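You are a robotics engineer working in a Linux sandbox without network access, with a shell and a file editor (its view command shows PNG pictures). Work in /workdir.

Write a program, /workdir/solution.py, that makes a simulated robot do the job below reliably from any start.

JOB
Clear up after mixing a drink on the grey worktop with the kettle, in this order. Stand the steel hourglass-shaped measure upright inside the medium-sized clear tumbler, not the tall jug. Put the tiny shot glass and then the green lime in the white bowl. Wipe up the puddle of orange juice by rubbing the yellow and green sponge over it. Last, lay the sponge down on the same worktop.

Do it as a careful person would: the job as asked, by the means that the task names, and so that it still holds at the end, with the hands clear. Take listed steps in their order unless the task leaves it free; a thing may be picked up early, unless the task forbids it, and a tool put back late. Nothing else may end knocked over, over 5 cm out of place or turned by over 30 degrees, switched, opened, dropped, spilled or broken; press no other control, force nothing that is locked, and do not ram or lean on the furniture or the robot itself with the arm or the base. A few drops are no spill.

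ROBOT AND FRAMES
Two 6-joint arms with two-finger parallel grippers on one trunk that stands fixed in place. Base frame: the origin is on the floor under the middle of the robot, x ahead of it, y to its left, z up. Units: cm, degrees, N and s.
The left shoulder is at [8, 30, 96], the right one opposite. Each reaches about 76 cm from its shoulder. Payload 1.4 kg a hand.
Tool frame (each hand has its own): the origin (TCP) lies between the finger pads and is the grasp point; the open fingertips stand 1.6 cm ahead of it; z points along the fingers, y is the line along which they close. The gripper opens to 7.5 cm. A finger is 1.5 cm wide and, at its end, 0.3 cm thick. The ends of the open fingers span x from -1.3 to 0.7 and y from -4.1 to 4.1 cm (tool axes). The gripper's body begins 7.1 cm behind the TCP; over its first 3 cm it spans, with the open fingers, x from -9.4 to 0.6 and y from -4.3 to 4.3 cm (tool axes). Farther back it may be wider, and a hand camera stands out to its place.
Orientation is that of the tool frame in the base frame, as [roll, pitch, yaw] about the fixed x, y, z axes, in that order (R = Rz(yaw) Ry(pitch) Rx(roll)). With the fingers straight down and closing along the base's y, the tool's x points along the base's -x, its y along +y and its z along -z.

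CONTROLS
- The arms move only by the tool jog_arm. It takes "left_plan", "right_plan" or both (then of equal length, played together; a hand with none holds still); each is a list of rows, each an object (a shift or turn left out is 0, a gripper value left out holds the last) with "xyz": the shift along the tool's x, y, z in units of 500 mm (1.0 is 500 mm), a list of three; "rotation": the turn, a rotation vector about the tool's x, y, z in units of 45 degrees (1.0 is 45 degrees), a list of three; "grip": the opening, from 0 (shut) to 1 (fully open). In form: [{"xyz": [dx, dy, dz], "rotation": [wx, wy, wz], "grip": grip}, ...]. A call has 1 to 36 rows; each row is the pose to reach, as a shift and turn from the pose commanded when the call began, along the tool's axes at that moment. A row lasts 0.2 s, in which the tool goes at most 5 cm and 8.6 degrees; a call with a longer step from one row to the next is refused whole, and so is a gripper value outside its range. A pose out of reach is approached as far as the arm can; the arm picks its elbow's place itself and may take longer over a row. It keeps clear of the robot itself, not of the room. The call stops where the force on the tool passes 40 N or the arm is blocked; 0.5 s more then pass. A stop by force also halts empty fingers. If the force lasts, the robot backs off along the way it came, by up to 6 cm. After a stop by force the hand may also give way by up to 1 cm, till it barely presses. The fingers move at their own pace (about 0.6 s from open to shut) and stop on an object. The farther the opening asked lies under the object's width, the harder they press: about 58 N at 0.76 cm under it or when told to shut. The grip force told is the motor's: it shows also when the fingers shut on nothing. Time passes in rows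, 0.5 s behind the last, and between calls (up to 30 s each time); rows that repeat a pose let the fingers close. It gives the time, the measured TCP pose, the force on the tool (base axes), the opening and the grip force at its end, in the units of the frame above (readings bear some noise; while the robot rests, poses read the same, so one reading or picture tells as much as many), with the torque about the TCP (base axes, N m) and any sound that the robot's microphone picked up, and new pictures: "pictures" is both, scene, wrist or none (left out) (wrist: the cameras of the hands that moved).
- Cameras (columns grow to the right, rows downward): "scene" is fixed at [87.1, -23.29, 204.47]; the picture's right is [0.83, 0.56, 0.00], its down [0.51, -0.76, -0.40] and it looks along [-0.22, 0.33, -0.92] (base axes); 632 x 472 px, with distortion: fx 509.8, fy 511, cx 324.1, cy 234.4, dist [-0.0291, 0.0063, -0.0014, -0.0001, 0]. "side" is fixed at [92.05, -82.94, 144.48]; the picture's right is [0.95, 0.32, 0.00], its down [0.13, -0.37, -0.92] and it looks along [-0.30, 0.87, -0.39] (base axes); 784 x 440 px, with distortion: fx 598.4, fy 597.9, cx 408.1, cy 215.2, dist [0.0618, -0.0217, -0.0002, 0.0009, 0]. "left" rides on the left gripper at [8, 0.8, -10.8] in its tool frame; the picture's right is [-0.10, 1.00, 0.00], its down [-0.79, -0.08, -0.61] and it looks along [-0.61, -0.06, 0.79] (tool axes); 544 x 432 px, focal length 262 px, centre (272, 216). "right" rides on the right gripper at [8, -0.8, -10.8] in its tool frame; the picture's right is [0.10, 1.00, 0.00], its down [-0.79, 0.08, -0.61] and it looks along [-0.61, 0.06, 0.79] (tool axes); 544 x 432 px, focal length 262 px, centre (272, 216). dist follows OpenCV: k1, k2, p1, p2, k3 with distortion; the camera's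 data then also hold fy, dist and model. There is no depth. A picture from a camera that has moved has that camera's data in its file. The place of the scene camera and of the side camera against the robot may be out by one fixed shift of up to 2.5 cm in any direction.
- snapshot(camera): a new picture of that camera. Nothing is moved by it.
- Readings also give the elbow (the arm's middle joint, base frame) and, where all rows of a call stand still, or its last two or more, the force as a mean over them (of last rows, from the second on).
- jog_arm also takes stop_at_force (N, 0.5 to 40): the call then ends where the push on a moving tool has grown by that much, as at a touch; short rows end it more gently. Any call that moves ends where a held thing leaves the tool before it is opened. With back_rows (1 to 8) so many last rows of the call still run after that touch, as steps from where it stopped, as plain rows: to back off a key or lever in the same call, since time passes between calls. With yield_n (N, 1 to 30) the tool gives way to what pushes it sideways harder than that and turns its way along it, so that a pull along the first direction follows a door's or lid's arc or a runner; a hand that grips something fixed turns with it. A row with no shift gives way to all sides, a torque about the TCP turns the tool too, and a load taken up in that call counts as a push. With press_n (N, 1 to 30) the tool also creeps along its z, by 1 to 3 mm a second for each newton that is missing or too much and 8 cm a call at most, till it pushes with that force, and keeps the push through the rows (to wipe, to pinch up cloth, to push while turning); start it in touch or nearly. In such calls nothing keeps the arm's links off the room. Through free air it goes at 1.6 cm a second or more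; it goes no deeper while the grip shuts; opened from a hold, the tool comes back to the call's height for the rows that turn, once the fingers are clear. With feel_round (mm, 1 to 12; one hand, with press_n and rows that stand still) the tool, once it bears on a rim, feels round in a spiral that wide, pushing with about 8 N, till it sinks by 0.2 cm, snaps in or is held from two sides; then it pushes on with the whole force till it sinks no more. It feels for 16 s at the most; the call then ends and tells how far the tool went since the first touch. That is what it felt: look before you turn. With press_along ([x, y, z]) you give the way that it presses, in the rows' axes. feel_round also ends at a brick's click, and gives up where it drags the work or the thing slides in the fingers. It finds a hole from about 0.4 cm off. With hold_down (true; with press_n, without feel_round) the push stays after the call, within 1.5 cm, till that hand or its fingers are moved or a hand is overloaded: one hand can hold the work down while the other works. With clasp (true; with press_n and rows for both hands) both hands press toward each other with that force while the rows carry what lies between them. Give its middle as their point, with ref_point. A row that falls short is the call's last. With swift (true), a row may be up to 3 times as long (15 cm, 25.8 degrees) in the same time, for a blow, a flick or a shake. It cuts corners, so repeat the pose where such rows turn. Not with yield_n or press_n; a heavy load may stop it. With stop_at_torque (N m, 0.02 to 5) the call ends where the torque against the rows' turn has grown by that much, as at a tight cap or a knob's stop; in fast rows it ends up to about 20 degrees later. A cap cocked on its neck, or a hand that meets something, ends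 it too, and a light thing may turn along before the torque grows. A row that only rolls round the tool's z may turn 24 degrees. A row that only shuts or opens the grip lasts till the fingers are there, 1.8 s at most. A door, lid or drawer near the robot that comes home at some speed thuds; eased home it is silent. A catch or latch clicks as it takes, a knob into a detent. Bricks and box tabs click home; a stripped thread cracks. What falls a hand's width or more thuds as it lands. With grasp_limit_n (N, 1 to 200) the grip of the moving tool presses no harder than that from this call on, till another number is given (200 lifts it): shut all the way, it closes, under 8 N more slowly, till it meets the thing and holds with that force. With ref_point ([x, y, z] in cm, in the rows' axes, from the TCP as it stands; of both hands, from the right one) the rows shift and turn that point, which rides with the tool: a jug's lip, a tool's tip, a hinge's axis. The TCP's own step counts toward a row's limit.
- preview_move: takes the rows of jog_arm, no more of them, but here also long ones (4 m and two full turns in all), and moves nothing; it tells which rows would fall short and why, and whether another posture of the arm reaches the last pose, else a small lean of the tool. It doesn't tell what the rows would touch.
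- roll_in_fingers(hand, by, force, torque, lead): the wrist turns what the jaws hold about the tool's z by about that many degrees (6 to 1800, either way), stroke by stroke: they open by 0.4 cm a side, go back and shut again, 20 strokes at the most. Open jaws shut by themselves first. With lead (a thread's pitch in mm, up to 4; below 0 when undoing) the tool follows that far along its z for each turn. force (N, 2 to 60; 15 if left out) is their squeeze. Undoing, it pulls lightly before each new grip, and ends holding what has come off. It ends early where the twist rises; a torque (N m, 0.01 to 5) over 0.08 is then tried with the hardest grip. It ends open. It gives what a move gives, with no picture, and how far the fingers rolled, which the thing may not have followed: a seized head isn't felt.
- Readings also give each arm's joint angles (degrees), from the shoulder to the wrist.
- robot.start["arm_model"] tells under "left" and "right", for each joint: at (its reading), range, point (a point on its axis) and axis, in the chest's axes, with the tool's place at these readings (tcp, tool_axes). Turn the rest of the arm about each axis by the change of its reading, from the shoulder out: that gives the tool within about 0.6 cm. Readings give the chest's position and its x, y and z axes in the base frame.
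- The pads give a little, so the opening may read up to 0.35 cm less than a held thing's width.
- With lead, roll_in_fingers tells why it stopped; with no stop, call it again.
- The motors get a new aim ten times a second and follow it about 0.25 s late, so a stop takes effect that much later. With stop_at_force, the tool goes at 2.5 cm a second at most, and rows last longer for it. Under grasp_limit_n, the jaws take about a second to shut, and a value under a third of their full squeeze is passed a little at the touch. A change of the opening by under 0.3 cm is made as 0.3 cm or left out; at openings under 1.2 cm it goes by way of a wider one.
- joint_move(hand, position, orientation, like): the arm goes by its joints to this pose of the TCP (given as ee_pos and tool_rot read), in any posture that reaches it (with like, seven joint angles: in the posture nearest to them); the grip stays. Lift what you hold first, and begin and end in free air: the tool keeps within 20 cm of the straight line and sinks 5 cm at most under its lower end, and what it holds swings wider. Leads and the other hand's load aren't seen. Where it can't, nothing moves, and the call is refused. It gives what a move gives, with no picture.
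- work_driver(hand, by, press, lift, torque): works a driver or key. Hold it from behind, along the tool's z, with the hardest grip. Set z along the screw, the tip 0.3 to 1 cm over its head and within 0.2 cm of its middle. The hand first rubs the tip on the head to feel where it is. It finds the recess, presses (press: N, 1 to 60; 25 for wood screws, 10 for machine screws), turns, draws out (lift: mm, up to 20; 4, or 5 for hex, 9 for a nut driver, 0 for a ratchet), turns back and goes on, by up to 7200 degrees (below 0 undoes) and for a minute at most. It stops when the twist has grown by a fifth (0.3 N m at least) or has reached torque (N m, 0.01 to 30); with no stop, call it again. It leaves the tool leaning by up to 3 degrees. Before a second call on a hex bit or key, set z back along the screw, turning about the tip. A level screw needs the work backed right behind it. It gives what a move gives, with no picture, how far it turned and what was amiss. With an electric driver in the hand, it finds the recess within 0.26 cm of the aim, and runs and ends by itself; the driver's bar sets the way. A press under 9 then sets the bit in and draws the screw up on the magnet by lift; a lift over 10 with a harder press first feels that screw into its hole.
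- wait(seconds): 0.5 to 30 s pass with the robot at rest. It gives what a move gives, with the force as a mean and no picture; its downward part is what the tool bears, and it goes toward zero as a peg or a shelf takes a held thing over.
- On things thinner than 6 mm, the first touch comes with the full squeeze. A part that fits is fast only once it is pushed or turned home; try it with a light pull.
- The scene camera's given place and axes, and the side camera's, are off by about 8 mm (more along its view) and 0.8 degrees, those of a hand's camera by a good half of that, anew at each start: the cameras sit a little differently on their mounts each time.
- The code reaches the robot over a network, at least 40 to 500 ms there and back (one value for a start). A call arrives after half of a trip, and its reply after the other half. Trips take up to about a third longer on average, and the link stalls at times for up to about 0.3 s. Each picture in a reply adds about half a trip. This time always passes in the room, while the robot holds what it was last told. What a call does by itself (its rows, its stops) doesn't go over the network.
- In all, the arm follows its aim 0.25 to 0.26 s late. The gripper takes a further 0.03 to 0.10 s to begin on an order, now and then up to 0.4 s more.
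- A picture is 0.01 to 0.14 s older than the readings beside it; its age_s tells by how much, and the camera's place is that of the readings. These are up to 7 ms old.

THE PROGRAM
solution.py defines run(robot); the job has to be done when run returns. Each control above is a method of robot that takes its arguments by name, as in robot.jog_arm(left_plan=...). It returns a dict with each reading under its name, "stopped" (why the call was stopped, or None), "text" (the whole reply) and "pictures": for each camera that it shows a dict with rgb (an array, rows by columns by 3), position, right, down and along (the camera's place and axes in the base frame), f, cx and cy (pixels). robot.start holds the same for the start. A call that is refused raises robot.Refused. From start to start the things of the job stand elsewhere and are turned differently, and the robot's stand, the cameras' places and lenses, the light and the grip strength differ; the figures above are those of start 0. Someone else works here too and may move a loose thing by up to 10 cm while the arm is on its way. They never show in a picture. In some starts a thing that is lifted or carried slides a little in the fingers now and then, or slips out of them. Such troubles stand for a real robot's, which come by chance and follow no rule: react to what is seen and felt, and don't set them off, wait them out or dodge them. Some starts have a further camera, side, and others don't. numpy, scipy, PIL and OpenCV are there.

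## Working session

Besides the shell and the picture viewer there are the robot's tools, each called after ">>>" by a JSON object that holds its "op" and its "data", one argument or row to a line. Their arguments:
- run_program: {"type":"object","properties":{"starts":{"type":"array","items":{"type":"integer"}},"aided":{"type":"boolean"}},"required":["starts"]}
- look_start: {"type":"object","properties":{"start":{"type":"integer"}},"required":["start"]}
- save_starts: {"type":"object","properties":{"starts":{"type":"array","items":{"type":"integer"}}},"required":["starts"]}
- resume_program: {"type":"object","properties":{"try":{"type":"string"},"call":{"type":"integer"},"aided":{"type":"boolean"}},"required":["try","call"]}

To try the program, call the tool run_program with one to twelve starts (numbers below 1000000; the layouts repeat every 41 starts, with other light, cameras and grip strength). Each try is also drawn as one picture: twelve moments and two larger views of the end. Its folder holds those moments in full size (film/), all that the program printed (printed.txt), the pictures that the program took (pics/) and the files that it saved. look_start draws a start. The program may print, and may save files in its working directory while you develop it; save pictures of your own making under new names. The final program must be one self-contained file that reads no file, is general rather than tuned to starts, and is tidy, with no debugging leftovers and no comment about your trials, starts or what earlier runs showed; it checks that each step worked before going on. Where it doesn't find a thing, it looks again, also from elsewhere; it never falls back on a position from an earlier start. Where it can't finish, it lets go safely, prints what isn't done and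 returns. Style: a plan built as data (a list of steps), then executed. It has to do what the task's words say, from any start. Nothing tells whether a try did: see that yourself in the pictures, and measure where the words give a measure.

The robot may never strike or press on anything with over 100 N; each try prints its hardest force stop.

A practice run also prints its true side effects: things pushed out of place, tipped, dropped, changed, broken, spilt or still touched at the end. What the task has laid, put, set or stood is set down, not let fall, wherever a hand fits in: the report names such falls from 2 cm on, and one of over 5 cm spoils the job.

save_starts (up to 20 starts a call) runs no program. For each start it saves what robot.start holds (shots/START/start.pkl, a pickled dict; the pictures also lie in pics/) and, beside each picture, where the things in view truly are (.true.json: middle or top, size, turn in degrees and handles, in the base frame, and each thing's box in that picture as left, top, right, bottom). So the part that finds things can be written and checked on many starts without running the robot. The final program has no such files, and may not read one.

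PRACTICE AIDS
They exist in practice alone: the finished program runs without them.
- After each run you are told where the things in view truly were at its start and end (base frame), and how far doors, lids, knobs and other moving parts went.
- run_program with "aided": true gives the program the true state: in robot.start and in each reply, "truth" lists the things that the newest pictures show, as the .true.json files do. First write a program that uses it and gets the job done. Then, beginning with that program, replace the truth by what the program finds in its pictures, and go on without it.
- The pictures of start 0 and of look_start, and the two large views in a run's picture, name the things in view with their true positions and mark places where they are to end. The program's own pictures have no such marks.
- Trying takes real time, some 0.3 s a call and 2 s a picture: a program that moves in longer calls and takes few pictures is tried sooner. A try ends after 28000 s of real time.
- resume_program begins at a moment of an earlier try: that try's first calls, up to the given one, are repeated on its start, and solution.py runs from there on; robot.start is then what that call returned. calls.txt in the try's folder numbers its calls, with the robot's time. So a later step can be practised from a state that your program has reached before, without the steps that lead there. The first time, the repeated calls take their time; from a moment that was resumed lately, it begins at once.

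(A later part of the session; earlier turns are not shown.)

```bash
cd /workdir; sed 's/pud[0-9-]* //' runs/026_start61/log.txt | cut -c1-200 | head -125
```

```text
  1 t3 l to [26.4 24.5 90.5] L0 err [-0.0 0.5 -1.1] mm [-0.1 -0.2 -0.1] F [2.8 0.6 0.9] gap 7.5 
  2 t6 l to [26.4 24.5 104.0] L8 err [-1.3 0.6 2.0] mm [0.0 -0.1 -0.0] F [0.4 0.2 -2.3] gap 7.5 
  3 t8 l to [27.6 30.0 111.5] L48 err [-0.9 1.2 0.6] mm [0.3 -0.1 0.4] F [0.6 -1.6 2.1] gap 7.5 
  4 t11 r to [25.7 -37.5 90.4] L1 err [1.8 -0.8 -0.3] mm [-0.2 -0.8 -0.2] F [2.9 0.5 -0.2] gap 7.5 
  5 t15 r to [25.9 -37.6 104.0] L8 err [-1.6 0.4 1.3] mm [0.1 0.5 0.0] F [0.2 0.3 -2.6] gap 7.5 
  6 t17 r to [27.6 -30.0 111.5] L48 err [-1.9 0.6 -0.2] mm [0.1 -0.1 0.1] F [0.0 -1.8 0.9] gap 7.5 
  #1 scene wor82  wor>[37.3 45.9 91.0]
  #2 scene FIND ['puddle', 'lime', 'sponge', 'bowl', 'kettle', 'mug', 'tumbler', 'shot glass', 'measure'] -> pud[45.5 -5.9 91.0] lim[47.0 6.7 91.0] spo[39.7 -26.9 91.0] bow[57.2 -13.8 91.0] ket[71.0 3
== tour left
  8 t23 l to [30.8 16.3 110.0] L29 err [-0.1 -2.1 -3.2] mm [-0.1 0.7 -0.5] F [-2.3 1.5 -3.7] gap 7.5 
  #3 left wor74 lim71 spo59 bow78 mea62 tum81 sho39  J[0.0 -0.9 -1.8 -0.1 -0.1 -0.1]
 10 t28 l to [36.5 5.7 111.0] L37 err [0.4 -2.5 -0.0] mm [-0.2 0.1 0.2] F [-0.9 1.5 -2.0] gap 7.5 
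  #4 left wor81 lim71 spo65 bow73 tum68 sho56  J[0.2 -1.2 -2.1 -0.1 -0.0 -0.1]
 12 t34 l to [27.7 29.9 111.3] L48 err [-0.8 0.4 2.0] mm [0.3 -0.5 0.1] F [0.3 -2.1 1.3] gap 7.5 
== tour right
 13 t37 r to [28.1 -12.3 110.0] L29 err [1.5 0.6 -3.2] mm [-0.6 0.2 0.1] F [-1.5 -2.0 -3.1] gap 7.5 
  #5 right wor73 lim70 spo29 bow59 mea57 tum63 sho44  J[-4.1 -0.1 -0.3 -0.0 0.0 0.2]
 15 t41 r to [31.3 0.8 112.5] L41 err [-1.1 0.9 -0.5] mm [0.1 0.3 -0.1] F [0.6 -0.6 0.3] gap 7.5 
  #6 right wor73 lim70 bow61 mea58 tum64 sho60  J[-4.4 -0.1 -0.4 0.0 -0.0 -0.1] spo>[40.0 -26.5 91.0] sho>[58.0 3.9 91.0]
 17 t47 r to [27.3 -29.6 112.7] L53 err [-0.3 0.1 2.3] mm [0.2 -0.7 0.0] F [0.6 1.7 1.3] gap 7.5 
== survey
  #7 scene wor86 lim75 spo74 bow78 mea79 tum90 sho76 
== take measure 
 19 t52 l to [39.4 22.3 104.9] L44 err [-0.6 1.1 -2.7] mm [0.0 0.5 0.1] F [-1.0 0.6 2.3] gap 6.4 
  #8 scene lim75 spo74 bow78 wor87 mea88 tum90 sho78 
  #9 left lim69 bow73 wor59 mea68 tum66 sho49  J[0.1 -1.1 -2.0 -0.1 0.0 -0.1]
 22 t56 l to [40.8 22.1 102.0] L45 err [-0.1 1.2 -0.6] mm [0.0 0.2 -0.0] F [-0.4 -1.3 2.0] gap 6.4 
  #10 left lim69 bow65 wor20 mea58 tum63 sho48  J[0.0 -1.2 -2.1 -0.1 0.0 -0.0]
 24 t60 l to [41.6 21.9 98.8] L45 err [-0.2 -0.4 -0.6] mm [-0.2 0.1 0.0] F [0.7 -1.0 1.5] gap 6.4 
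 25 grip 35 {'grip': 0.0} gaps 4.15 7.5 29.9 0.1 
 26 t64 l to [41.5 21.9 104.5] L44 err [-0.7 0.2 -3.3] mm [0.3 0.4 -0.4] F [-3.5 0.2 -3.8] gap 4.15 
  #11 left mea60 lim68 bow70 sho46  J[0.0 -1.2 -2.1 -0.1 0.0 -0.0] held [5.3 0.0 5.2][-40.2 -0.2 -40.8]
== set_down  
 28 t70 l to [57.4 14.9 109.1] L45 err [-2.6 -1.1 2.1] mm [0.2 0.0 0.3] F [-5.5 2.4 -5.4] gap 4.15 
  #12 scene lim75 spo74 bow78 wor86 tum91 sho78 
  #13 left mea65 bow86 wor74 tum77 sho60  J[0.1 -1.3 -2.2 -0.2 0.0 -0.1] held [5.3 0.0 5.3][-39.9 -0.2 -41.2]
 31 t75 l to [57.4 14.9 109.1] L45 err [0.2 -0.2 2.5] mm [-0.4 -0.4 -0.0] F [-6.7 1.3 -4.7] gap 4.15 
  #14 left mea62 bow85 wor76 tum94 sho59  J[0.1 -1.3 -2.2 -0.2 0.0 -0.1] held [5.3 0.0 5.3][-39.8 -0.2 -41.2]
 33 t78 l to [57.4 14.9 109.1] L44 err [0.7 -0.1 -5.4] mm [0.0 0.4 -0.1] F [0.2 0.3 -1.7] gap 4.15 
 34 t80 l to [57.4 14.9 103.0] L44 err [1.8 -0.3 -1.0] mm [-0.1 0.4 -0.0] F [11.7 -4.2 4.1] gap 4.15 
 35 t81 l to [57.4 14.9 101.5] L44 err [0.5 -0.2 -1.0] mm [-0.1 0.4 -0.0] F [6.4 -3.0 2.2] gap 4.15 
 36 t83 l to [57.4 14.9 100.0] L45 err [1.3 1.0 1.2] mm [0.1 -0.6 0.3] F [9.1 -2.0 2.1] gap 4.15 
 37 grip  {'grip': 0.6666666666666666} gaps 4.96 7.5 0.2 0.1 
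 38 t87 l to [55.5 15.6 106.2] L46 err [1.7 0.6 4.1] mm [0.1 -1.1 0.4] F [0.6 0.2 -2.6] gap 4.96 
== survey
 39 t90 l to [27.5 30.0 111.4] L49 err [-2.2 0.2 2.6] mm [0.1 -0.9 -0.1] F [1.5 -1.8 1.5] gap 4.96 
  #15 scene wor87 lim75 spo74 bow78 mea89 tum86 sho78  mea>[57.5 15.1 92.5]
== take shot glass 
 41 t105 r to [56.1 2.6 101.3] L52 err [-1.0 -0.9 -1.3] mm [-0.1 0.4 0.0] F [-6.0 -3.3 -1.6] gap 6.79 
  #16 scene spo74 bow82 wor87 mea89 tum84 
  #17 right lim65 bow81 wor65 mea17 tum65 sho46  J[-4.9 -0.3 -0.9 -0.2 -0.4 -0.1]
 44 t109 r to [57.5 3.4 98.6] L53 err [1.4 -0.9 0.0] mm [0.1 -0.1 -0.1] F [-2.2 -1.8 0.3] gap 6.79 
  #18 right lim55 wor59 mea1 tum72 sho51  J[-5.0 -0.4 -1.0 -0.4 -0.5 -0.2]
 46 t112 r to [58.2 3.8 95.5] L52 err [-0.0 -1.2 -3.1] mm [0.2 0.3 0.1] F [-6.8 -3.4 -0.3] gap 6.79 
 47 grip 35 {'grip': 0.0} gaps 4.96 4.39 0.1 30.1 
 48 t117 r to [56.3 2.3 100.9] L51 err [-1.4 -0.8 -12.6] mm [-0.8 1.5 0.2] F [5.9 3.8 0.1] gap 4.5 
  #19 right sho48 lim55 bow73 wor45 mea5 tum74  J[-4.9 -0.4 -1.0 -0.4 -0.4 -0.1] held [0.5 0.0 0.5][-45.0 0.3 -35.5]
== set_down  
 50 t122 r to [59.1 -13.6 100.5] L50 err [4.6 6.3 7.8] mm [1.3 -1.7 0.7] F [6.0 3.1 0.8] gap 4.5 
  #20 scene lim75 spo74 bow-15 wor87 mea89 tum86 
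  #21 right sho31 bow20 wor68  J[-5.0 -0.3 -0.9 -0.3 -0.5 -0.1] held [0.5 0.0 0.6][-44.3 0.3 -36.4]
 53 t128 r to [42.4 -18.5 101.4] L49 err [-4.5 -3.5 -2.3] mm [-0.6 1.2 -0.2] F [3.5 0.4 2.1] gap 4.5 
  #22 scene lim75 spo70 bow6 wor87 mea90 tum86 
  #23 right sho27 spo47 bow-11 mea14 tum72  J[-5.0 -0.4 -0.8 -0.2 -0.5 -0.2] held [0.5 0.0 0.6][-44.3 0.3 -36.4]
!! TROUBLE the bowl is not where it was
== recover 
 56 grip  {} gaps 4.96 4.5 0.1 30.4 
 57 t135 r to [42.0 -18.8 101.6] L49 err [-0.8 -1.5 0.3] mm [-0.2 0.0 -0.3] F [-1.2 -1.0 -3.3] gap 4.5 
== make_way  
 58 t137 r to [42.0 -16.6 94.7] L56 err [16.0 3.2 23.6] mm [1.5 -5.2 -0.7] F [1.6 0.7 5.7] gap 4.49 
== survey
  #24 scene wor87 lim75 spo70 bow3 mea89 tum86 
  #25 scene FIND ['bowl'] -> bow[51.9 -25.3 91.0]  bow>[51.9 -25.3 91.0]
== set_down  
 60 t143 r to [53.1 -24.2 100.5] L45 err [-18.7 11.7 -11.9] mm [2.3 5.2 1.3] F [-6.0 2.3 -1.7] gap 4.49 
  #26 scene lim75 spo74 bow-18 wor87 mea89 tum86 
  #27 right sho42 lim64 bow0 wor23 mea5 tum47  J[-4.8 -0.5 -0.8 -0.2 -0.4 -0.1] held [0.3 0.0 0.3][-45.5 0.3 -34.8]
 63 t150 r to [33.3 -25.6 99.6] L45 err [9.6 -6.5 4.2] mm [-1.7 -2.4 -0.6] F [3.4 -0.5 2.4] gap 4.49 
  #28 scene lim75 spo49 bow6 wor86 mea90 tum86 
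  #29 right sho34 lim66 spo14 bow16  J[-4.8 -0.5 -0.8 -0.2 -0.4 -0.1] held [0.3 0.0 0.4][-44.0 0.3 -36.7]
!! TROUBLE the bowl is not where it was
== recover 
 66 grip  {} gaps 4.96 4.49 0.0 29.0 
 67 t156 r to [34.2 -26.5 100.4] L44 err [-4.8 -2.4 -2.7] mm [-0.2 0.7 0.0] F [-2.6 1.3 -2.6] gap 4.49 
== make_way  
 68 t163 r to [42.1 19.3 94.4] L65 err [3.7 10.0 30.1] mm [4.2 -2.9 -0.0] F [-7.0 -9.1 2.4] gap 4.49 
== survey
  #30 scene wor87 lim72 spo73 bow3 mea90 tum86  lim>[48.0 6.0 91.0] spo>[41.0 -25.2 91.0]
  #31 scene FIND ['bowl'] -> bow[58.4 -28.4 91.0]  bow>[58.4 -28.4 91.0]
== set_down  
 70 t168 r to [42.1 16.3 94.4] L66 err [4.3 12.3 28.9] mm [4.7 -2.6 0.8] F [-4.4 -4.0 3.4] gap 4.49 
  #32 scene lim76 spo75 bow71 wor87 mea89 tum86 
  #33 right sho59 mea44 tum48  J[-4.5 -0.6 -0.9 -0.2 -0.3 -0.1] held [0.3 -0.2 -0.9][-46.1 0.3 -34.0]
!! TROUBLE the shot glass cannot be brought to the worktop
== recover 
 73 grip  {} gaps 4.96 4.49 0.0 29.6 
 74 t174 r to [43.0 17.6 97.9] L66 err [0.1 0.1 -4.1] mm [0.3 0.2 0.0] F [-1.0 -2.3 2.0] gap 4.49 
== make_way  
 75 t177 r to [42.5 17.3 94.4] L69 err [10.2 5.7 29.8] mm [3.8 -3.7 -1.0] F [-3.7 -5.9 5.5] gap 4.49 
== survey
  #34 scene wor87 lim76 spo75 bow71 mea89 tum86 
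== set_down  
 77 t181 r to [42.5 17.3 94.4] L69 err [10.1 8.6 29.2] mm [4.2 -4.0 -0.1] F [-1.7 -1.4 8.5] gap 4.49 
  #35 scene lim76 spo75 bow72 wor87 mea89 tum86 
  #36 right sho54 mea39 tum65  J[-4.5 -0.6 -1.0 -0.2 -0.4 -0.1] held [0.4 -0.2 -1.0][-44.6 0.3 -36.0]
 80 t186 r to [42.6 17.4 94.4] L67 err [9.7 8.2 29.1] mm [4.3 -3.8 -0.2] F [0.1 -2.0 7.9] gap 4.49 
  #37 right sho54 mea49 tum47  J[-4.4 -0.6 -1.0 -0.1 -0.4 -0.1] held [0.3 -0.2 -1.0][-45.4 0.3 -35.0]
 82 t190 r to [42.6 17.4 94.4] L68 err [6.8 9.9 29.6] mm [4.6 -3.8 0.4] F [-5.4 -5.1 5.9] gap 4.49 
 83 t192 r to [42.6 17.4 94.4] L68 err [7.6 10.7 29.6] mm [4.6 -3.9 -0.0] F [-3.7 -4.5 7.2] gap 4.49 
 84 t193 r to [42.6 17.4 94.4] L69 err [8.8 11.7 33.0] mm [5.4 -4.1 -0.1] F [0.0 0.7 0.2] gap 4.49 stopped in row 2 (right hand): the arm was blocked; the commanded pose is now the measured one
 85 t195 r to [42.6 17.4 94.4] L69 err [9.9 10.8 32.6] mm [5.6 -4.3 -0.1] F [-0.4 -0.3 1.0] gap 4.49 stopped in row 5 (right hand): the arm was blocked; the commanded pose is now the measured one
!! TROUBLE the right arm was stopped: stopped in row 5 (right hand): the arm was blocked; the commanded pose is now the measured one
== recover 
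 86 grip  {} gaps 4.96 4.49 0.1 29.3 
 87 t199 r to [43.5 18.4 98.1] L69 err [0.7 -0.6 -6.1] mm [0.0 0.0 0.1] F [-0.3 0.1 1.9] gap 4.49 
== make_way  
 88 t202 r to [42.6 20.3 94.4] L69 err [14.1 3.5 33.3] mm [4.5 -4.2 -1.2] F [0.4 0.4 0.6] gap 4.49 stopped in row 6 (right hand): the arm was blocked; the commanded pose is now the measured one
 89 t204 r to [42.6 20.3 94.4] L69 err [10.0 7.5 33.1] mm [5.2 -3.8 -0.8] F [0.2 0.1 1.6] gap 4.49 stopped in row 6 (right hand): the arm was blocked; the commanded pose is now the measured one
!! TROUBLE the right arm was stopped: stopped in row 6 (right hand): the arm was blocked; the commanded pose is now the measured one
== recover 
 90 grip  {} gaps 4.96 4.49 0.0 29.0 
 91 t208 r to [43.6 21.1 98.2] L68 err [-0.1 -0.4 -5.9] mm [-0.2 0.4 -0.2] F [-2.4 -2.7 0.7] gap 4.49 
== make_way  
 92 t210 r to [42.6 20.3 94.4] L68 err [5.8 8.8 30.7] mm [4.3 -3.2 0.1] F [0.0 -1.5 7.7] gap 4.49 
== survey
```

```bash
cd /workdir; python3 - <<'E'
import cv2,numpy as np
def im(r,n): 
    import glob; return cv2.imread(glob.glob(f'runs/{r}/ov/{n:03d}_*')[0])
a=[cv2.resize(im('026_start66',n),(544,432)) for n in (2,6,9)]
b=[cv2.resize(im('026_start61',n),(544,432)) for n in (18,19,21)]
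cv2.imwrite('v/m.png',np.vstack([np.hstack(a),np.hstack(b)]))
E
grep -h "#2 \|#3 \|#5 \|#6 " runs/026_start66/log.txt | cut -c1-420
```

```text
  #2 scene FIND ['puddle', 'lime', 'sponge', 'bowl', 'kettle', 'mug', 'tumbler', 'shot glass', 'measure'] -> pud[44.2 -5.9 91.0] lim[44.8 4.5 91.0] spo[42.1 -27.1 91.0] bow[58.2 -15.7 91.0] ket[69.4 31.1 91.0] mug[47.7 33.6 91.0] tum[54.3 16.2 91.0] sho[55.8 4.7 91.0] mea[37.7 22.3 91.0] 
  #3 left pud74 wor70 lim72 spo58 bow83 mea37 tum68 sho44  J[-1.3 -0.7 -0.7 -0.3 0.0 -0.4] wor>[36.3 45.9 91.0] pud>[45.2 -5.5 91.0] lim>[45.8 4.7 91.0] spo>[43.2 -26.5 91.0] bow>[59.0 -15.3 91.0] tum>[55.3 16.3 91.0] sho>[56.7 4.8 91.0] mea>[38.6 22.3 91.0]
  #5 right pud73 wor79 lim72 spo71 bow78 mea45 tum71 sho53  J[1.3 2.5 -1.0 -0.4 0.0 0.1] spo>[43.7 -26.6 91.0] bow>[59.5 -15.3 91.0] sho>[57.2 4.8 91.0]
  #6 right pud66 wor78 lim73 bow79 mea66 tum77 sho61  J[1.1 2.4 -1.1 -0.3 0.1 -0.0]
```

View /workdir/v/m.png

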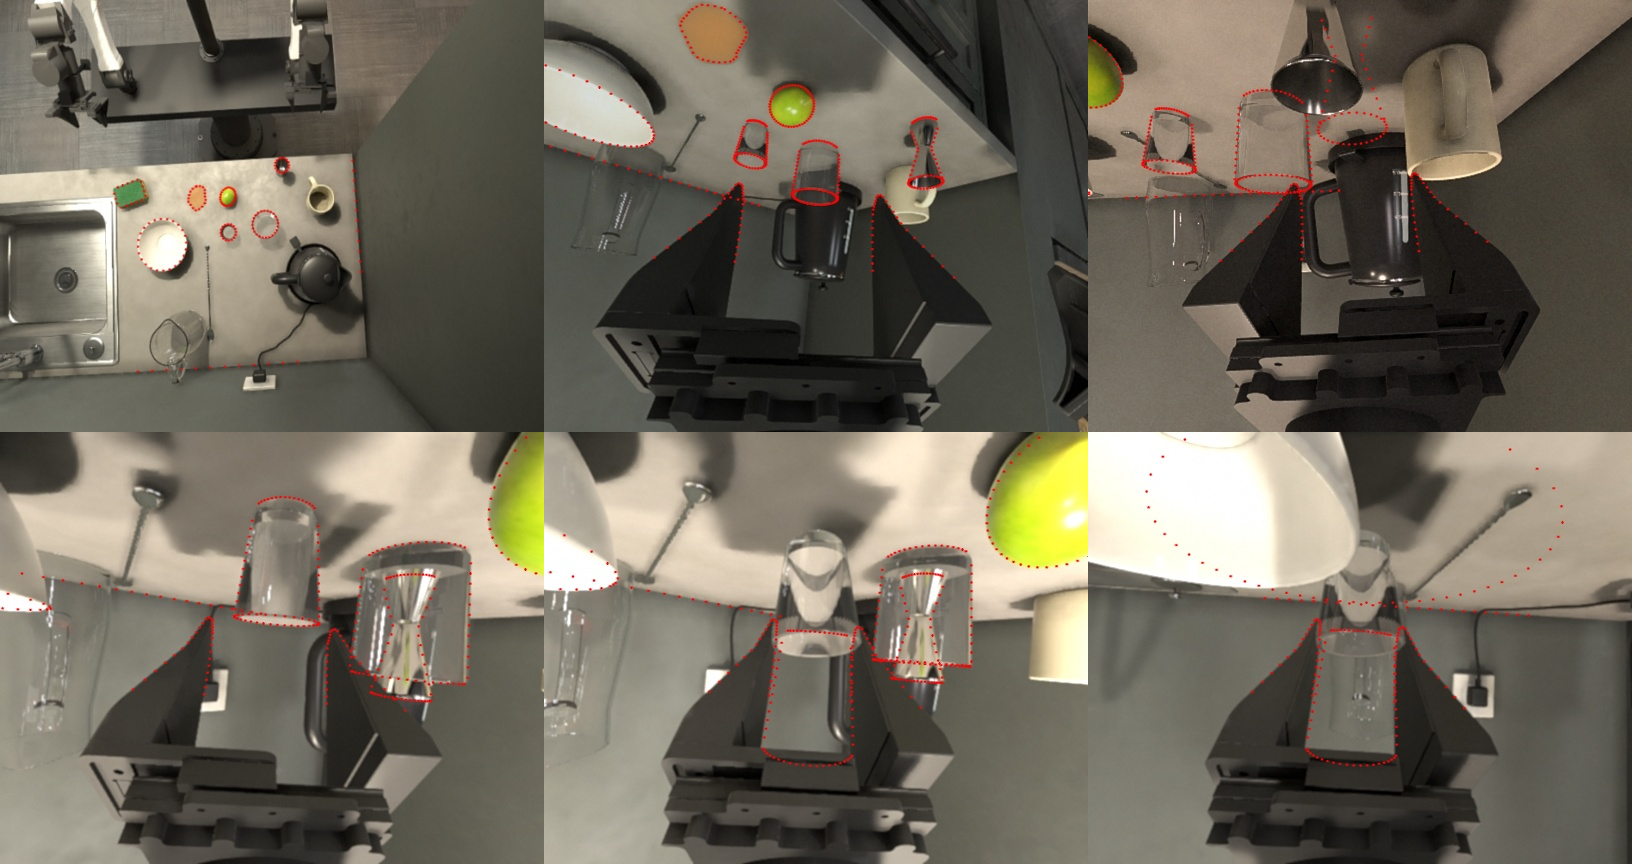

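```bash
cd /workdir; wc -l src/*.py; cat src/d_world.py
```

```text
  179 src/a_base.py
  290 src/b_pictures.py
  147 src/c_overhead.py
  293 src/d_world.py
  163 src/e_eyes.py
  275 src/f_planner.py
  125 src/g_arm.py
  450 src/h_job.py
 1922 total
# -------------------------------------------------------------------------------- what the robot knows

class Cover:
    """Which body is nearest to the camera at each pixel."""

    def __init__(self, view, lens, bodies, bowl=None):
        self.view, self.lens, self.bowl = view, lens, bowl
        self.names = list(bodies)
        self.owner = np.full(view.size[::-1], -1, np.int16)
        self.depth = np.full(view.size[::-1], np.inf, np.float32)
        hulls = [(np.linalg.norm(hull.mean(0) - lens.place), k, hull)
                 for k, name in enumerate(self.names) for hull in bodies[name] if lens.depth(hull).max() > 1]
        for depth, k, hull in sorted(hulls, key=lambda entry: -entry[0]):
            polygon = cv2.convexHull(np.round(lens.project(hull)).astype(np.int32))
            for image, value in ((self.owner, k), (self.depth, float(depth))):
                cv2.fillConvexPoly(image, polygon, value)
                cv2.polylines(image, [polygon], True, value, 5)

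    def sees(self, points, name=None, bulk=0.0):
        """Which points lie in the picture with no other body in front of them."""
        pixels = self.lens.project(points)
        x, y = np.moveaxis(np.clip(np.round(pixels), 0, self.view.size - 1).astype(int), -1, 0)
        clear = self.depth[y, x] > np.linalg.norm(points - self.lens.place, axis=-1) + bulk
        if name in self.names:
            clear |= self.owner[y, x] == self.names.index(name)
        if self.bowl and name != "bowl":
            rim, (height, width) = self.bowl.foot, HOLLOWS["bowl"][-1]
            sight = self.lens.place - points
            crossing = points + sight * np.maximum(rim[2] + height - points[..., 2:], 0) / np.maximum(sight[..., 2:], 0.1)
            inside = (clear | (self.owner[y, x] == self.names.index("bowl"))) & (apart(crossing, rim) < width - 0.3)
            clear = np.where(apart(points, rim) < width, inside, clear)
        return clear & self.view.shows(pixels) & (self.lens.depth(points) > 3)


class World:
    """A Kalman filter over the things' poses and the errors of the cameras and joint readings."""

    SPREADS = {                              # shifts and turns that are expected before anything is seen
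        "scene": [1.6] * 3 + [0.6] * 3,      # of the overhead camera
        "joints": [0.45, 0.45, 0.45, 3.8, 2.6, 2.6, 0.5, 0.5, 0.5],     # of the six joints, then of the tool
        "mount": [0.45] * 3 + [0.3] * 3,     # of a hand camera
        "play": [0.15] * 3 + [0.35] * 3,     # of a hand, new with each picture
    }
    SEEN = {"puddle": 0.45, "lime": 0.4, "sponge": 0.4, "bowl": 0.35, "worktop": 0.35, "fingers": 0.3,
            "measure": 0.3, "tumbler": 0.3, "shot glass": 0.3}
    CLEAR = ("tumbler", "shot glass")

    def __init__(self, start):
        self.kinematics = {hand: Kinematics(start, hand) for hand in HANDS}
        self.state, self.spread, self.slots = np.zeros(0), np.zeros((0, 0)), {}
        self.things = {}
        self.holders = {}                    # the hands that carry things; these are kept in the tool frame
        self.unseen = set()                  # things that have not been seen since they may have moved
        self.renew("scene", self.SPREADS["scene"])
        for hand in HANDS:
            for part in ("joints", "mount", "play"):
                self.renew((hand, part), self.SPREADS[part])

    def renew(self, key, spreads):
        """Forget what is known of these entries of the state, or add them."""
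        if key not in self.slots:
            self.slots[key] = len(self.state) + np.arange(len(spreads))
            self.state = np.pad(self.state, (0, len(spreads)))
            self.spread = np.pad(self.spread, (0, len(spreads)))
        slot = self.slots[key]
        self.state[slot] = self.spread[slot] = self.spread[:, slot] = 0
        self.loosen(key, spreads)

    def loosen(self, key, spreads):
        self.spread[self.slots[key], self.slots[key]] += np.square(spreads)

    def put(self, thing, doubt, holder=None):
        self.forget(thing.name)
        self.things[thing.name] = thing
        if holder:
            self.holders[thing.name] = holder
        self.renew(thing.name, doubt * self.freedom(thing.name))

    def forget(self, name):
        self.things.pop(name, None)
        self.holders.pop(name, None)
        self.unseen.discard(name)

    def freedom(self, name):
        """The shifts and turns that a thing can make, for each centimetre of doubt."""
        if name in self.holders:             # it slides mainly along its own upright axis
            return np.array([0.3, 0.04, 1, 0, 5, 0])
        raised = name == "lime" and self.things[name].foot[2] > TOP + 0.5
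        return np.array([1, 1, 0.4 * raised, 0, 0, {"sponge": 5, "worktop": 0.3, "puddle": 0}.get(name, 10)])

    def thing(self, name, state=None):
        if name not in self.things:
            raise Trouble(f"the {name} is not to be seen")
        change, thing = (self.state if state is None else state)[self.slots[name]], self.things[name]
        rotation, foot = turn(change[3:]), thing.foot + change[:3]
        if name in self.holders:
            closing, upright = np.array([0, 1, 0]), thing.axes[:, 2]
            foot = rotation @ (thing.foot + change[:3] @ [np.cross(closing, upright), closing, upright])
        return Thing(name, foot, rotation @ thing.axes, thing.border)

    def standing(self):
        return [self.thing(name) for name in self.things if name not in self.holders]

    def load(self, hand):
        return next((self.thing(name) for name, holder in self.holders.items() if holder == hand), None)

    def errors(self, hand, state=None):
        """The errors of an arm's joint readings, and the shift that keeps its tool near where it is read."""
        arm, errors = self.kinematics[hand], (self.state if state is None else state)[self.slots[hand, "joints"]]
        return errors[:6], errors[6:] + arm.tcp - arm.forward(arm.at + errors[:6])[0]

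    def pose_at(self, hand, joints, state=None):
        """Where the tool truly is when the joints read so."""
        arm, play = self.kinematics[hand], (self.state if state is None else state)[self.slots[hand, "play"]]
        errors, shift = self.errors(hand, state)
        place, axes = arm.forward(joints + errors + arm.nudges(tuple(joints)) @ shift)
        return place + play[:3], turn(play[3:]) @ axes

    def true_pose(self, hand, reply, state=None):
        return self.pose_at(hand, self.kinematics[hand].inverse(*tool_pose(reply, hand))[0], state)

    def read_joints(self, hand, place, axes):
        """How the joints read when the tool truly is there."""
        arm, (errors, shift) = self.kinematics[hand], self.errors(hand)
        target, axes = place - shift, turn(-self.state[self.slots[hand, "play"]][3:]) @ axes
        joints = arm.inverse(target, axes)[0] - errors
        for _ in range(4):
            target = target + 0.8 * np.clip(place - self.pose_at(hand, joints)[0], -0.7, 0.7)
            closer, reach = arm.inverse(target, axes)
            if reach < 0.3:
                break
            joints = closer - errors
        return joints

    def lens(self, view, state=None, in_hand=False):
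        """A picture's camera in the base frame, or a hand camera in its tool's frame."""
        state = self.state if state is None else state
        if view.camera == "scene":
            error = state[self.slots["scene"]]
            return view.lens.at(view.lens.place + error[:3], turn(error[3:]) @ view.lens.axes)
        read_place, read_axes = tool_pose(view.reply, view.camera)
        error = state[self.slots[view.camera, "mount"]]
        place = read_axes.T @ (view.lens.place - read_place) + error[:3]
        axes = turn(error[3:]) @ read_axes.T @ view.lens.axes
        if in_hand:
            return view.lens.at(place, axes)
        tool_place, tool_axes = self.true_pose(view.camera, view.reply, state)
        return view.lens.at(tool_place + tool_axes @ place, tool_axes @ axes)

    def cover(self, view, without=()):
        bodies = {thing.name: thing.hulls() for thing in self.standing() if thing.name not in self.CLEAR + without}
        for hand, arm in self.kinematics.items():
            place, axes = self.true_pose(hand, view.reply)
            bodies[hand] = [place + hull @ axes.T for hull in hand_hulls(view.reply[hand + "_finger_gap"])]
            if self.load(hand):
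                bodies[hand] += [place + hull @ axes.T for hull in self.load(hand).hulls()]
            if view.camera != hand:
                joints = np.vstack([arm.skeleton(arm.inverse(place, axes)[0]), place + axes @ [-4.4, 0, -9]])
                ball = unit(grid([-1, 0, 1], [-1, 0, 1], [-1, 0, 1]))
                bodies[hand] += [np.vstack([a + 4.5 * ball, b + 4.5 * ball]) for a, b in zip(joints, joints[1:])]
                bodies[hand] += [place + (ball * r + [x, y, z]) @ axes.T for x, y, z, r in hand_balls(GAP)[-4:]]
        return Cover(view, self.lens(view), bodies, self.thing("bowl") if "bowl" in bodies else None)

    def track(self, view, name, cover=None, doubt=0.0, spotted=False):
        """Search a picture for a thing's outline near where it is expected, and learn from it.

        With `doubt` the thing may have been moved about that far; a thing that has been `spotted`
        in this very picture is not searched for. Returns how well the outline was seen, or None
        if it is out of sight.
        """
        hand, in_hand = view.camera, name == "fingers" or name in self.holders
        keys = ["scene"] if hand == "scene" else [(hand, "mount")] + [(hand, "joints"), (hand, "play")] * (not in_hand)
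        slots = np.concatenate([self.slots[key] for key in keys + [name] if key in self.slots])
        lens = self.lens(view, in_hand=in_hand)
        edges = finger_outline(view.reply[hand + "_finger_gap"]) if name == "fingers" else self.thing(name).outline(lens.place)
        points = np.vstack([edge[1] for edge in edges])
        if name == "fingers":
            shown = view.shows(lens.project(points))
        elif in_hand:
            shown = Cover(view, lens, {hand: hand_hulls(view.reply[hand + "_finger_gap"])}).sees(points, bulk=4)
            if name == "lime":               # its top lies in the hand's shadow
                shown &= self.thing(name).own(points)[:, 2] < 3.3
        else:
            shown = cover.sees(points, name)
        if shown.sum() < max(12, (0.35 if hand == "scene" else 0.22) * len(shown)):
            return None
        kinds, normals = (v[shown] for v in outline_normals(lens, edges))
        own = points[shown] if name == "fingers" else self.thing(name).own(points[shown])

        def pixels(change):
            state = self.state.copy()
            state[slots] += change
            return self.lens(view, state, in_hand).project(own if name == "fingers" else self.thing(name, state).world(own))

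        def fitted(spreads):
            spread = self.spread[np.ix_(slots, slots)] + np.diag(np.pad(spreads, (len(slots) - 6, 0)) ** 2)
            scope = np.diag(np.pad(0.2 * self.freedom(name), (len(slots) - 6, 0)) ** 2) if spotted else spread
            return OutlineFit(view, pixels, kinds, normals, spread, scope)

        fit = fitted(np.zeros(6))
        if doubt and (in_hand or shown.mean() > 0.35):
            moved = fitted(doubt * self.freedom(name))
            if moved.score > max(fit.score + (0.06 if hand == "scene" else 0.2), self.SEEN[name] + 0.12):
                self.loosen(name, doubt * self.freedom(name))
                fit = moved
        if fit.score > self.SEEN[name]:
            gain = self.spread[:, slots] @ fit.rows.T @ np.linalg.inv(fit.total)
            self.state = self.state + gain @ fit.surprise
            self.spread = self.spread - gain @ fit.total @ gain.T
            self.unseen.discard(name)
        return fit.score


def outline_normals(lens, edges):
    """Each outline point's kind of edge and its outward normal in the picture."""
    points, tangents, out = (np.vstack([edge[k] for edge in edges]) for k in (1, 2, 3))
    pixels = lens.project(points)
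    normals = unit(lens.project(points + 0.02 * unit(tangents)) - pixels)[:, ::-1] * [1, -1]
    normals *= np.sign(((lens.project(points + 0.02 * unit(out)) - pixels) * normals).sum(-1, keepdims=True))
    return np.concatenate([[edge[0]] * len(edge[1]) for edge in edges]), normals


class OutlineFit:
    """Fits an outline to a picture. `pixels` gives its points for a change of some parameters."""

    def __init__(self, view, pixels, kinds, normals, spread, scope):
        self.view, self.pixels, self.kinds, self.normals, self.spread = view, pixels, kinds, normals, spread
        self.change = np.zeros(len(spread))
        self.search(scope)
        for reach in (4.5, 3.0, 2.0)[kinds[0] not in ("green", "lime"):]:
            self.refine(reach)
        self.score = float(self.grade(self.pixels(self.change)))

    def strength(self, pixels):
        """Edge strengths at pixels of shape (..., points, 2)."""
        result = np.zeros(pixels.shape[:-1], np.float32)
        for kind in set(self.kinds):
            these = self.kinds == kind
            result[..., these] = self.view.edge(kind, pixels[..., these, :], self.normals[these])
        return result * self.view.shows(pixels, 1)

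    def grade(self, pixels):
        strength = self.strength(pixels)
        return (strength / (1 + abs(strength))).mean(-1)

    def linearise(self):
        now = self.pixels(self.change)
        steps = 0.01 * np.eye(len(self.change))
        return now, np.stack([(self.pixels(self.change + step) - now) / 0.01 for step in steps], -1)

    def search(self, scope):
        """Try the outline on a grid along the three ways in which it is least certain."""
        now, slopes = self.linearise()
        values, vectors = np.linalg.eigh(scope)
        root = vectors * np.sqrt(np.maximum(values, 0))
        _, sizes, ways = np.linalg.svd(np.einsum("ni,nij->nj", self.normals, slopes) @ root, full_matrices=False)
        sizes, ways = sizes[:3] * np.sqrt(2 / len(now)), ways[:3]
        centre, half = np.zeros(3), np.full(3, 3.5)
        while True:
            step = max(1.2, (np.prod(np.maximum(2 * half * sizes, 1.2)) / 9000) ** (1 / 3))
            counts = np.floor(half * sizes / step).astype(int)
            tries = centre + grid(*[np.arange(-n, n + 1) * step / max(size, 1e-6) for n, size in zip(counts, sizes)])
            changes = tries @ ways @ root.T
            shifts = (changes @ slopes.reshape(-1, len(root)).T).astype(np.float32)
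            grades = self.grade(now.astype(np.float32) + shifts.reshape(len(tries), -1, 2))
            best = (grades - 0.006 * np.square(tries).sum(1)).argmax()
            centre, half = tries[best], 2 * step / np.maximum(sizes, 1e-6)
            if step <= 1.2:
                self.change = changes[best]
                return

    def refine(self, reach):
        """Match each point to the nearest edge along its normal, and solve for the parameters."""
        now, slopes = self.linearise()
        offsets = np.arange(-reach, reach + 0.01, 0.25)
        strength = self.strength(now + offsets[:, None, None] * self.normals)
        peaks = np.zeros_like(strength)
        peaks[1:-1] = np.where((strength[1:-1] >= strength[:-2]) & (strength[1:-1] > strength[2:]), strength[1:-1], 0)
        peaks = peaks / (1 + abs(peaks)) * np.exp(-0.5 * (offsets[:, None] / reach) ** 2)
        found, quality = offsets[peaks.argmax(0)], peaks.max(0)
        self.rows = np.einsum("ni,nij->nj", self.normals, slopes)
        self.surprise = found + self.rows @ self.change
        shared = np.column_stack([self.normals, np.ones(len(now))]) * 0.45
        expected = self.rows @ self.spread @ self.rows.T + shared @ shared.T
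        misfit = found
        for _ in range(3):
            noise = np.where(quality > 0.2, 0.35 * (1 + misfit ** 2) / np.maximum(quality, 0.2), 1e4)
            self.total = expected + np.diag(noise)
            weights = np.linalg.solve(self.total, self.surprise)
            misfit = noise * weights
        self.change = self.spread @ self.rows.T @ weights
```

```bash
cd /workdir; cat src/e_eyes.py
```

```text
class Eyes:
    """Turns pictures into knowledge of the world."""

    FOUND = {"bowl": 0.3, "kettle": 0.2, "mug": 0.4, "tumbler": 0.3, "shot glass": 0.5, "measure": 0.55}
    ORDER = ("puddle", "lime", "sponge", "bowl", "kettle", "mug", "tumbler", "shot glass", "measure")
    HOMES = {"measure": "tumbler", "shot glass": "bowl", "lime": "bowl"}

    def __init__(self, world):
        self.world = world
        self.guessed = set()                 # round things that no hand camera has borne out yet
        self.shunned = {name: [] for name in self.FOUND}      # where they were guessed to be in vain

    def open(self, reply, camera):
        """A picture, balanced against the worktop's grey."""
        world, view = self.world, View(reply, camera)
        if camera != "scene":
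            world.renew((camera, "play"), world.SPREADS["play"])
            world.loosen((camera, "joints"), 0.05)
        if "worktop" not in world.things:
            view.balance(view.lens.project(grid(np.arange(50, 80), np.arange(-25, 25), [TOP])))
            corner, yaw = find_worktop(view, view.lens)
            world.put(Thing("worktop", corner, turn(UP * yaw)), 3.0)
        cells = world.thing("worktop").world(grid(np.arange(1, 50, 1.5), np.arange(-70, -5, 1.5), [0]))
        view.balance(world.lens(view).project(cells[world.cover(view).sees(cells)]))
        return view

    def follow(self, view, watched=()):
        """Track all that a picture shows. Returns the scores of the things that should show."""
        world, scores = self.world, {}
        load = world.load(view.camera)
        if load and load.name != "sponge":                  # a squeezed sponge has lost its shape
            world.loosen(load.name, 0.15 * world.freedom(load.name))
            for doubt in (1.0, 2.0):
                scores[load.name] = world.track(view, load.name, doubt=doubt)
                if (scores[load.name] or 0) > world.SEEN[load.name]:
                    break
        elif view.camera != "scene" and not load:
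            world.track(view, "fingers")
        cover = world.cover(view)
        for name in sorted(world.SEEN, key=lambda name: name in watched):
            if name in world.things and name not in world.holders:
                scores[name] = world.track(view, name, cover, doubt=1.0 * (name in watched))
        scores = {name: score for name, score in scores.items() if score is not None}
        if view.camera != "scene":
            self.guessed -= {name for name, score in scores.items() if score > 0.35}
        return scores

    def find(self, view, names, scores):
        """Search a whole picture for these things. Returns the names of those that it shows in new places.

        A known thing is put elsewhere only if its outline fits there better than by its `scores`.
        """
        world = self.world
        plan = Overhead(view, world.lens(view), world.thing("worktop"))
        sought, found = [name for name in self.ORDER if name in names], []
        for name in list(sought):
            thing = self.spot(plan, name, tuple(sought))
            if thing and name in world.things:
                score = self.try_out(thing, 3.0, [view], [world.cover(view, tuple(sought))], spotted=True)[0]
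                if apart(thing.foot, world.thing(name).foot) < 1.2 or score < max(scores.get(name, 0), world.SEEN[name]) + 0.08:
                    thing = None
            if thing:
                self.guess(thing, 3.0)
                found.append(name)
            sought.remove(name)
        cover = world.cover(view)
        for name in found:
            if name in world.SEEN:
                world.track(view, name, cover, spotted=True)
        return found

    def find_toppled(self, name, views, earlier):
        """Search pictures for a thing on its side, where the first of them has darkened since `earlier`.

        If it is thought to stand somewhere, it has to show better on its side than there.
        """
        world, covers = self.world, [self.world.cover(view, (name,)) for view in views]
        upright = self.try_out(world.thing(name), 0.3, views, covers)[0] if name in world.things else 0
        if upright > 0.4 * len(views):
            return
        plan, bowl = Overhead(views[0], world.lens(views[0]), world.thing("worktop")), world.thing("bowl")

        def room(points):
            others = [thing for thing in world.standing() if thing.name not in ("worktop", "puddle", name)]
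            return np.min([plan.worktop.own(points)[..., 0]] + [thing.distance(points) for thing in others], axis=0)

        free = covers[0].sees(plan.cells + 2 * UP) & (room(plan.cells + 2 * UP) > 0.8)
        points = [bowl.foot + 0.5 * UP if within(cell, bowl) else cell for cell in plan.darkened(earlier, free)]
        fits = [self.try_out(toppled(name, point, yaw), 0.7, views, covers) for point in points[:3] for yaw in round_angles(18)]
        score, thing = max((fit for fit in fits if room(fit[1].middle) > 1.2), key=lambda fit: fit[0], default=(0, None))
        if score > max(upright, 0.3):
            world.put(thing, 0.3)

    def try_out(self, thing, doubt, views, covers, **options):
        """The sum of the scores that pictures would give a thing near this pose, and its pose then."""
        trial = copy.deepcopy(self.world)
        trial.put(thing, doubt)
        score = sum(trial.track(view, thing.name, cover, **options) or 0 for view, cover in zip(views, covers))
        return score, trial.thing(thing.name)

    def guess(self, thing, doubt):
        self.world.put(thing, doubt)
        home = self.HOMES.get(thing.name)
        at_home = home in self.world.things and within(thing.middle, self.world.thing(home))
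        if thing.name in self.FOUND and thing.name in World.SEEN and not at_home:
            self.guessed.add(thing.name)

    def drop_guesses(self):
        """Give up the finds that no hand camera has borne out, but only once at any place."""
        for name in self.guessed & set(self.world.things):
            foot = self.world.thing(name).foot
            if all(apart(foot, other) > 3 for other in self.shunned[name]):
                self.shunned[name].append(foot)
                self.world.forget(name)
        self.guessed.clear()

    def juice(self, view, cells):
        """Which of these points on the worktop a picture shows, and which of them it shows wet."""
        seen = self.world.cover(view).sees(cells)
        return seen, seen & (sample(blur(view.maps["orange"], 1.0), self.world.lens(view).project(cells)) > 0.15)

    def spot(self, plan, name, unknown):
        """The thing as the plan shows it, on the worktop or in its container, or None."""
        world = self.world
        home = world.thing(self.HOMES[name]) if self.HOMES.get(name) in world.things else None
        if name == "puddle":
            puddle = plan.find_puddle()
            return puddle and Thing(name, puddle[0], np.eye(3), puddle[1])
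        if name in ("lime", "sponge"):
            blob = plan.find_blob(name)
            if blob and home and within(blob[0], home):
                blob = plan.find_blob(name, HOLLOWS[home.name][0][0] + 0.4)
            return blob and Thing(name, blob[0], turn(UP * blob[1]))
        contents = tuple(thing for thing, container in self.HOMES.items() if container == name)
        cover, rims = world.cover(plan.view, unknown + contents), plan.cells + UP * PROFILES[name][-1][0]
        free = cover.sees(rims, bulk=50)
        for thing in world.standing():
            if thing.name in PROFILES and thing.name not in unknown + contents:
                free &= apart(plan.cells, thing.foot) > radius(thing.name) + radius(name) - 0.5
        options = [plan.best_ring(name, free, self.shunned[name])]
        if home:
            floor, room = HOLLOWS[home.name][0]
            inside = (apart(plan.cells, home.foot) < room - 1) & cover.sees(rims + UP * floor)
            options.append(plan.best_ring(name, inside, [], floor))
        foot, score = max(options, key=lambda option: option[1])
        if score < self.FOUND[name]:
            return None
        return Thing(name, foot, turn(UP * (plan.handle_yaw(name, foot) if name in BOXES else 0.0)))


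def radius(name):
    return max(r for _, r in PROFILES[name])


def apart(points, other):
    """Distance in plan."""
    return np.linalg.norm((points - other)[..., :2], axis=-1)


def within(point, container):
    return apart(point, container.foot) < HOLLOWS[container.name][-1][1] - 1
```

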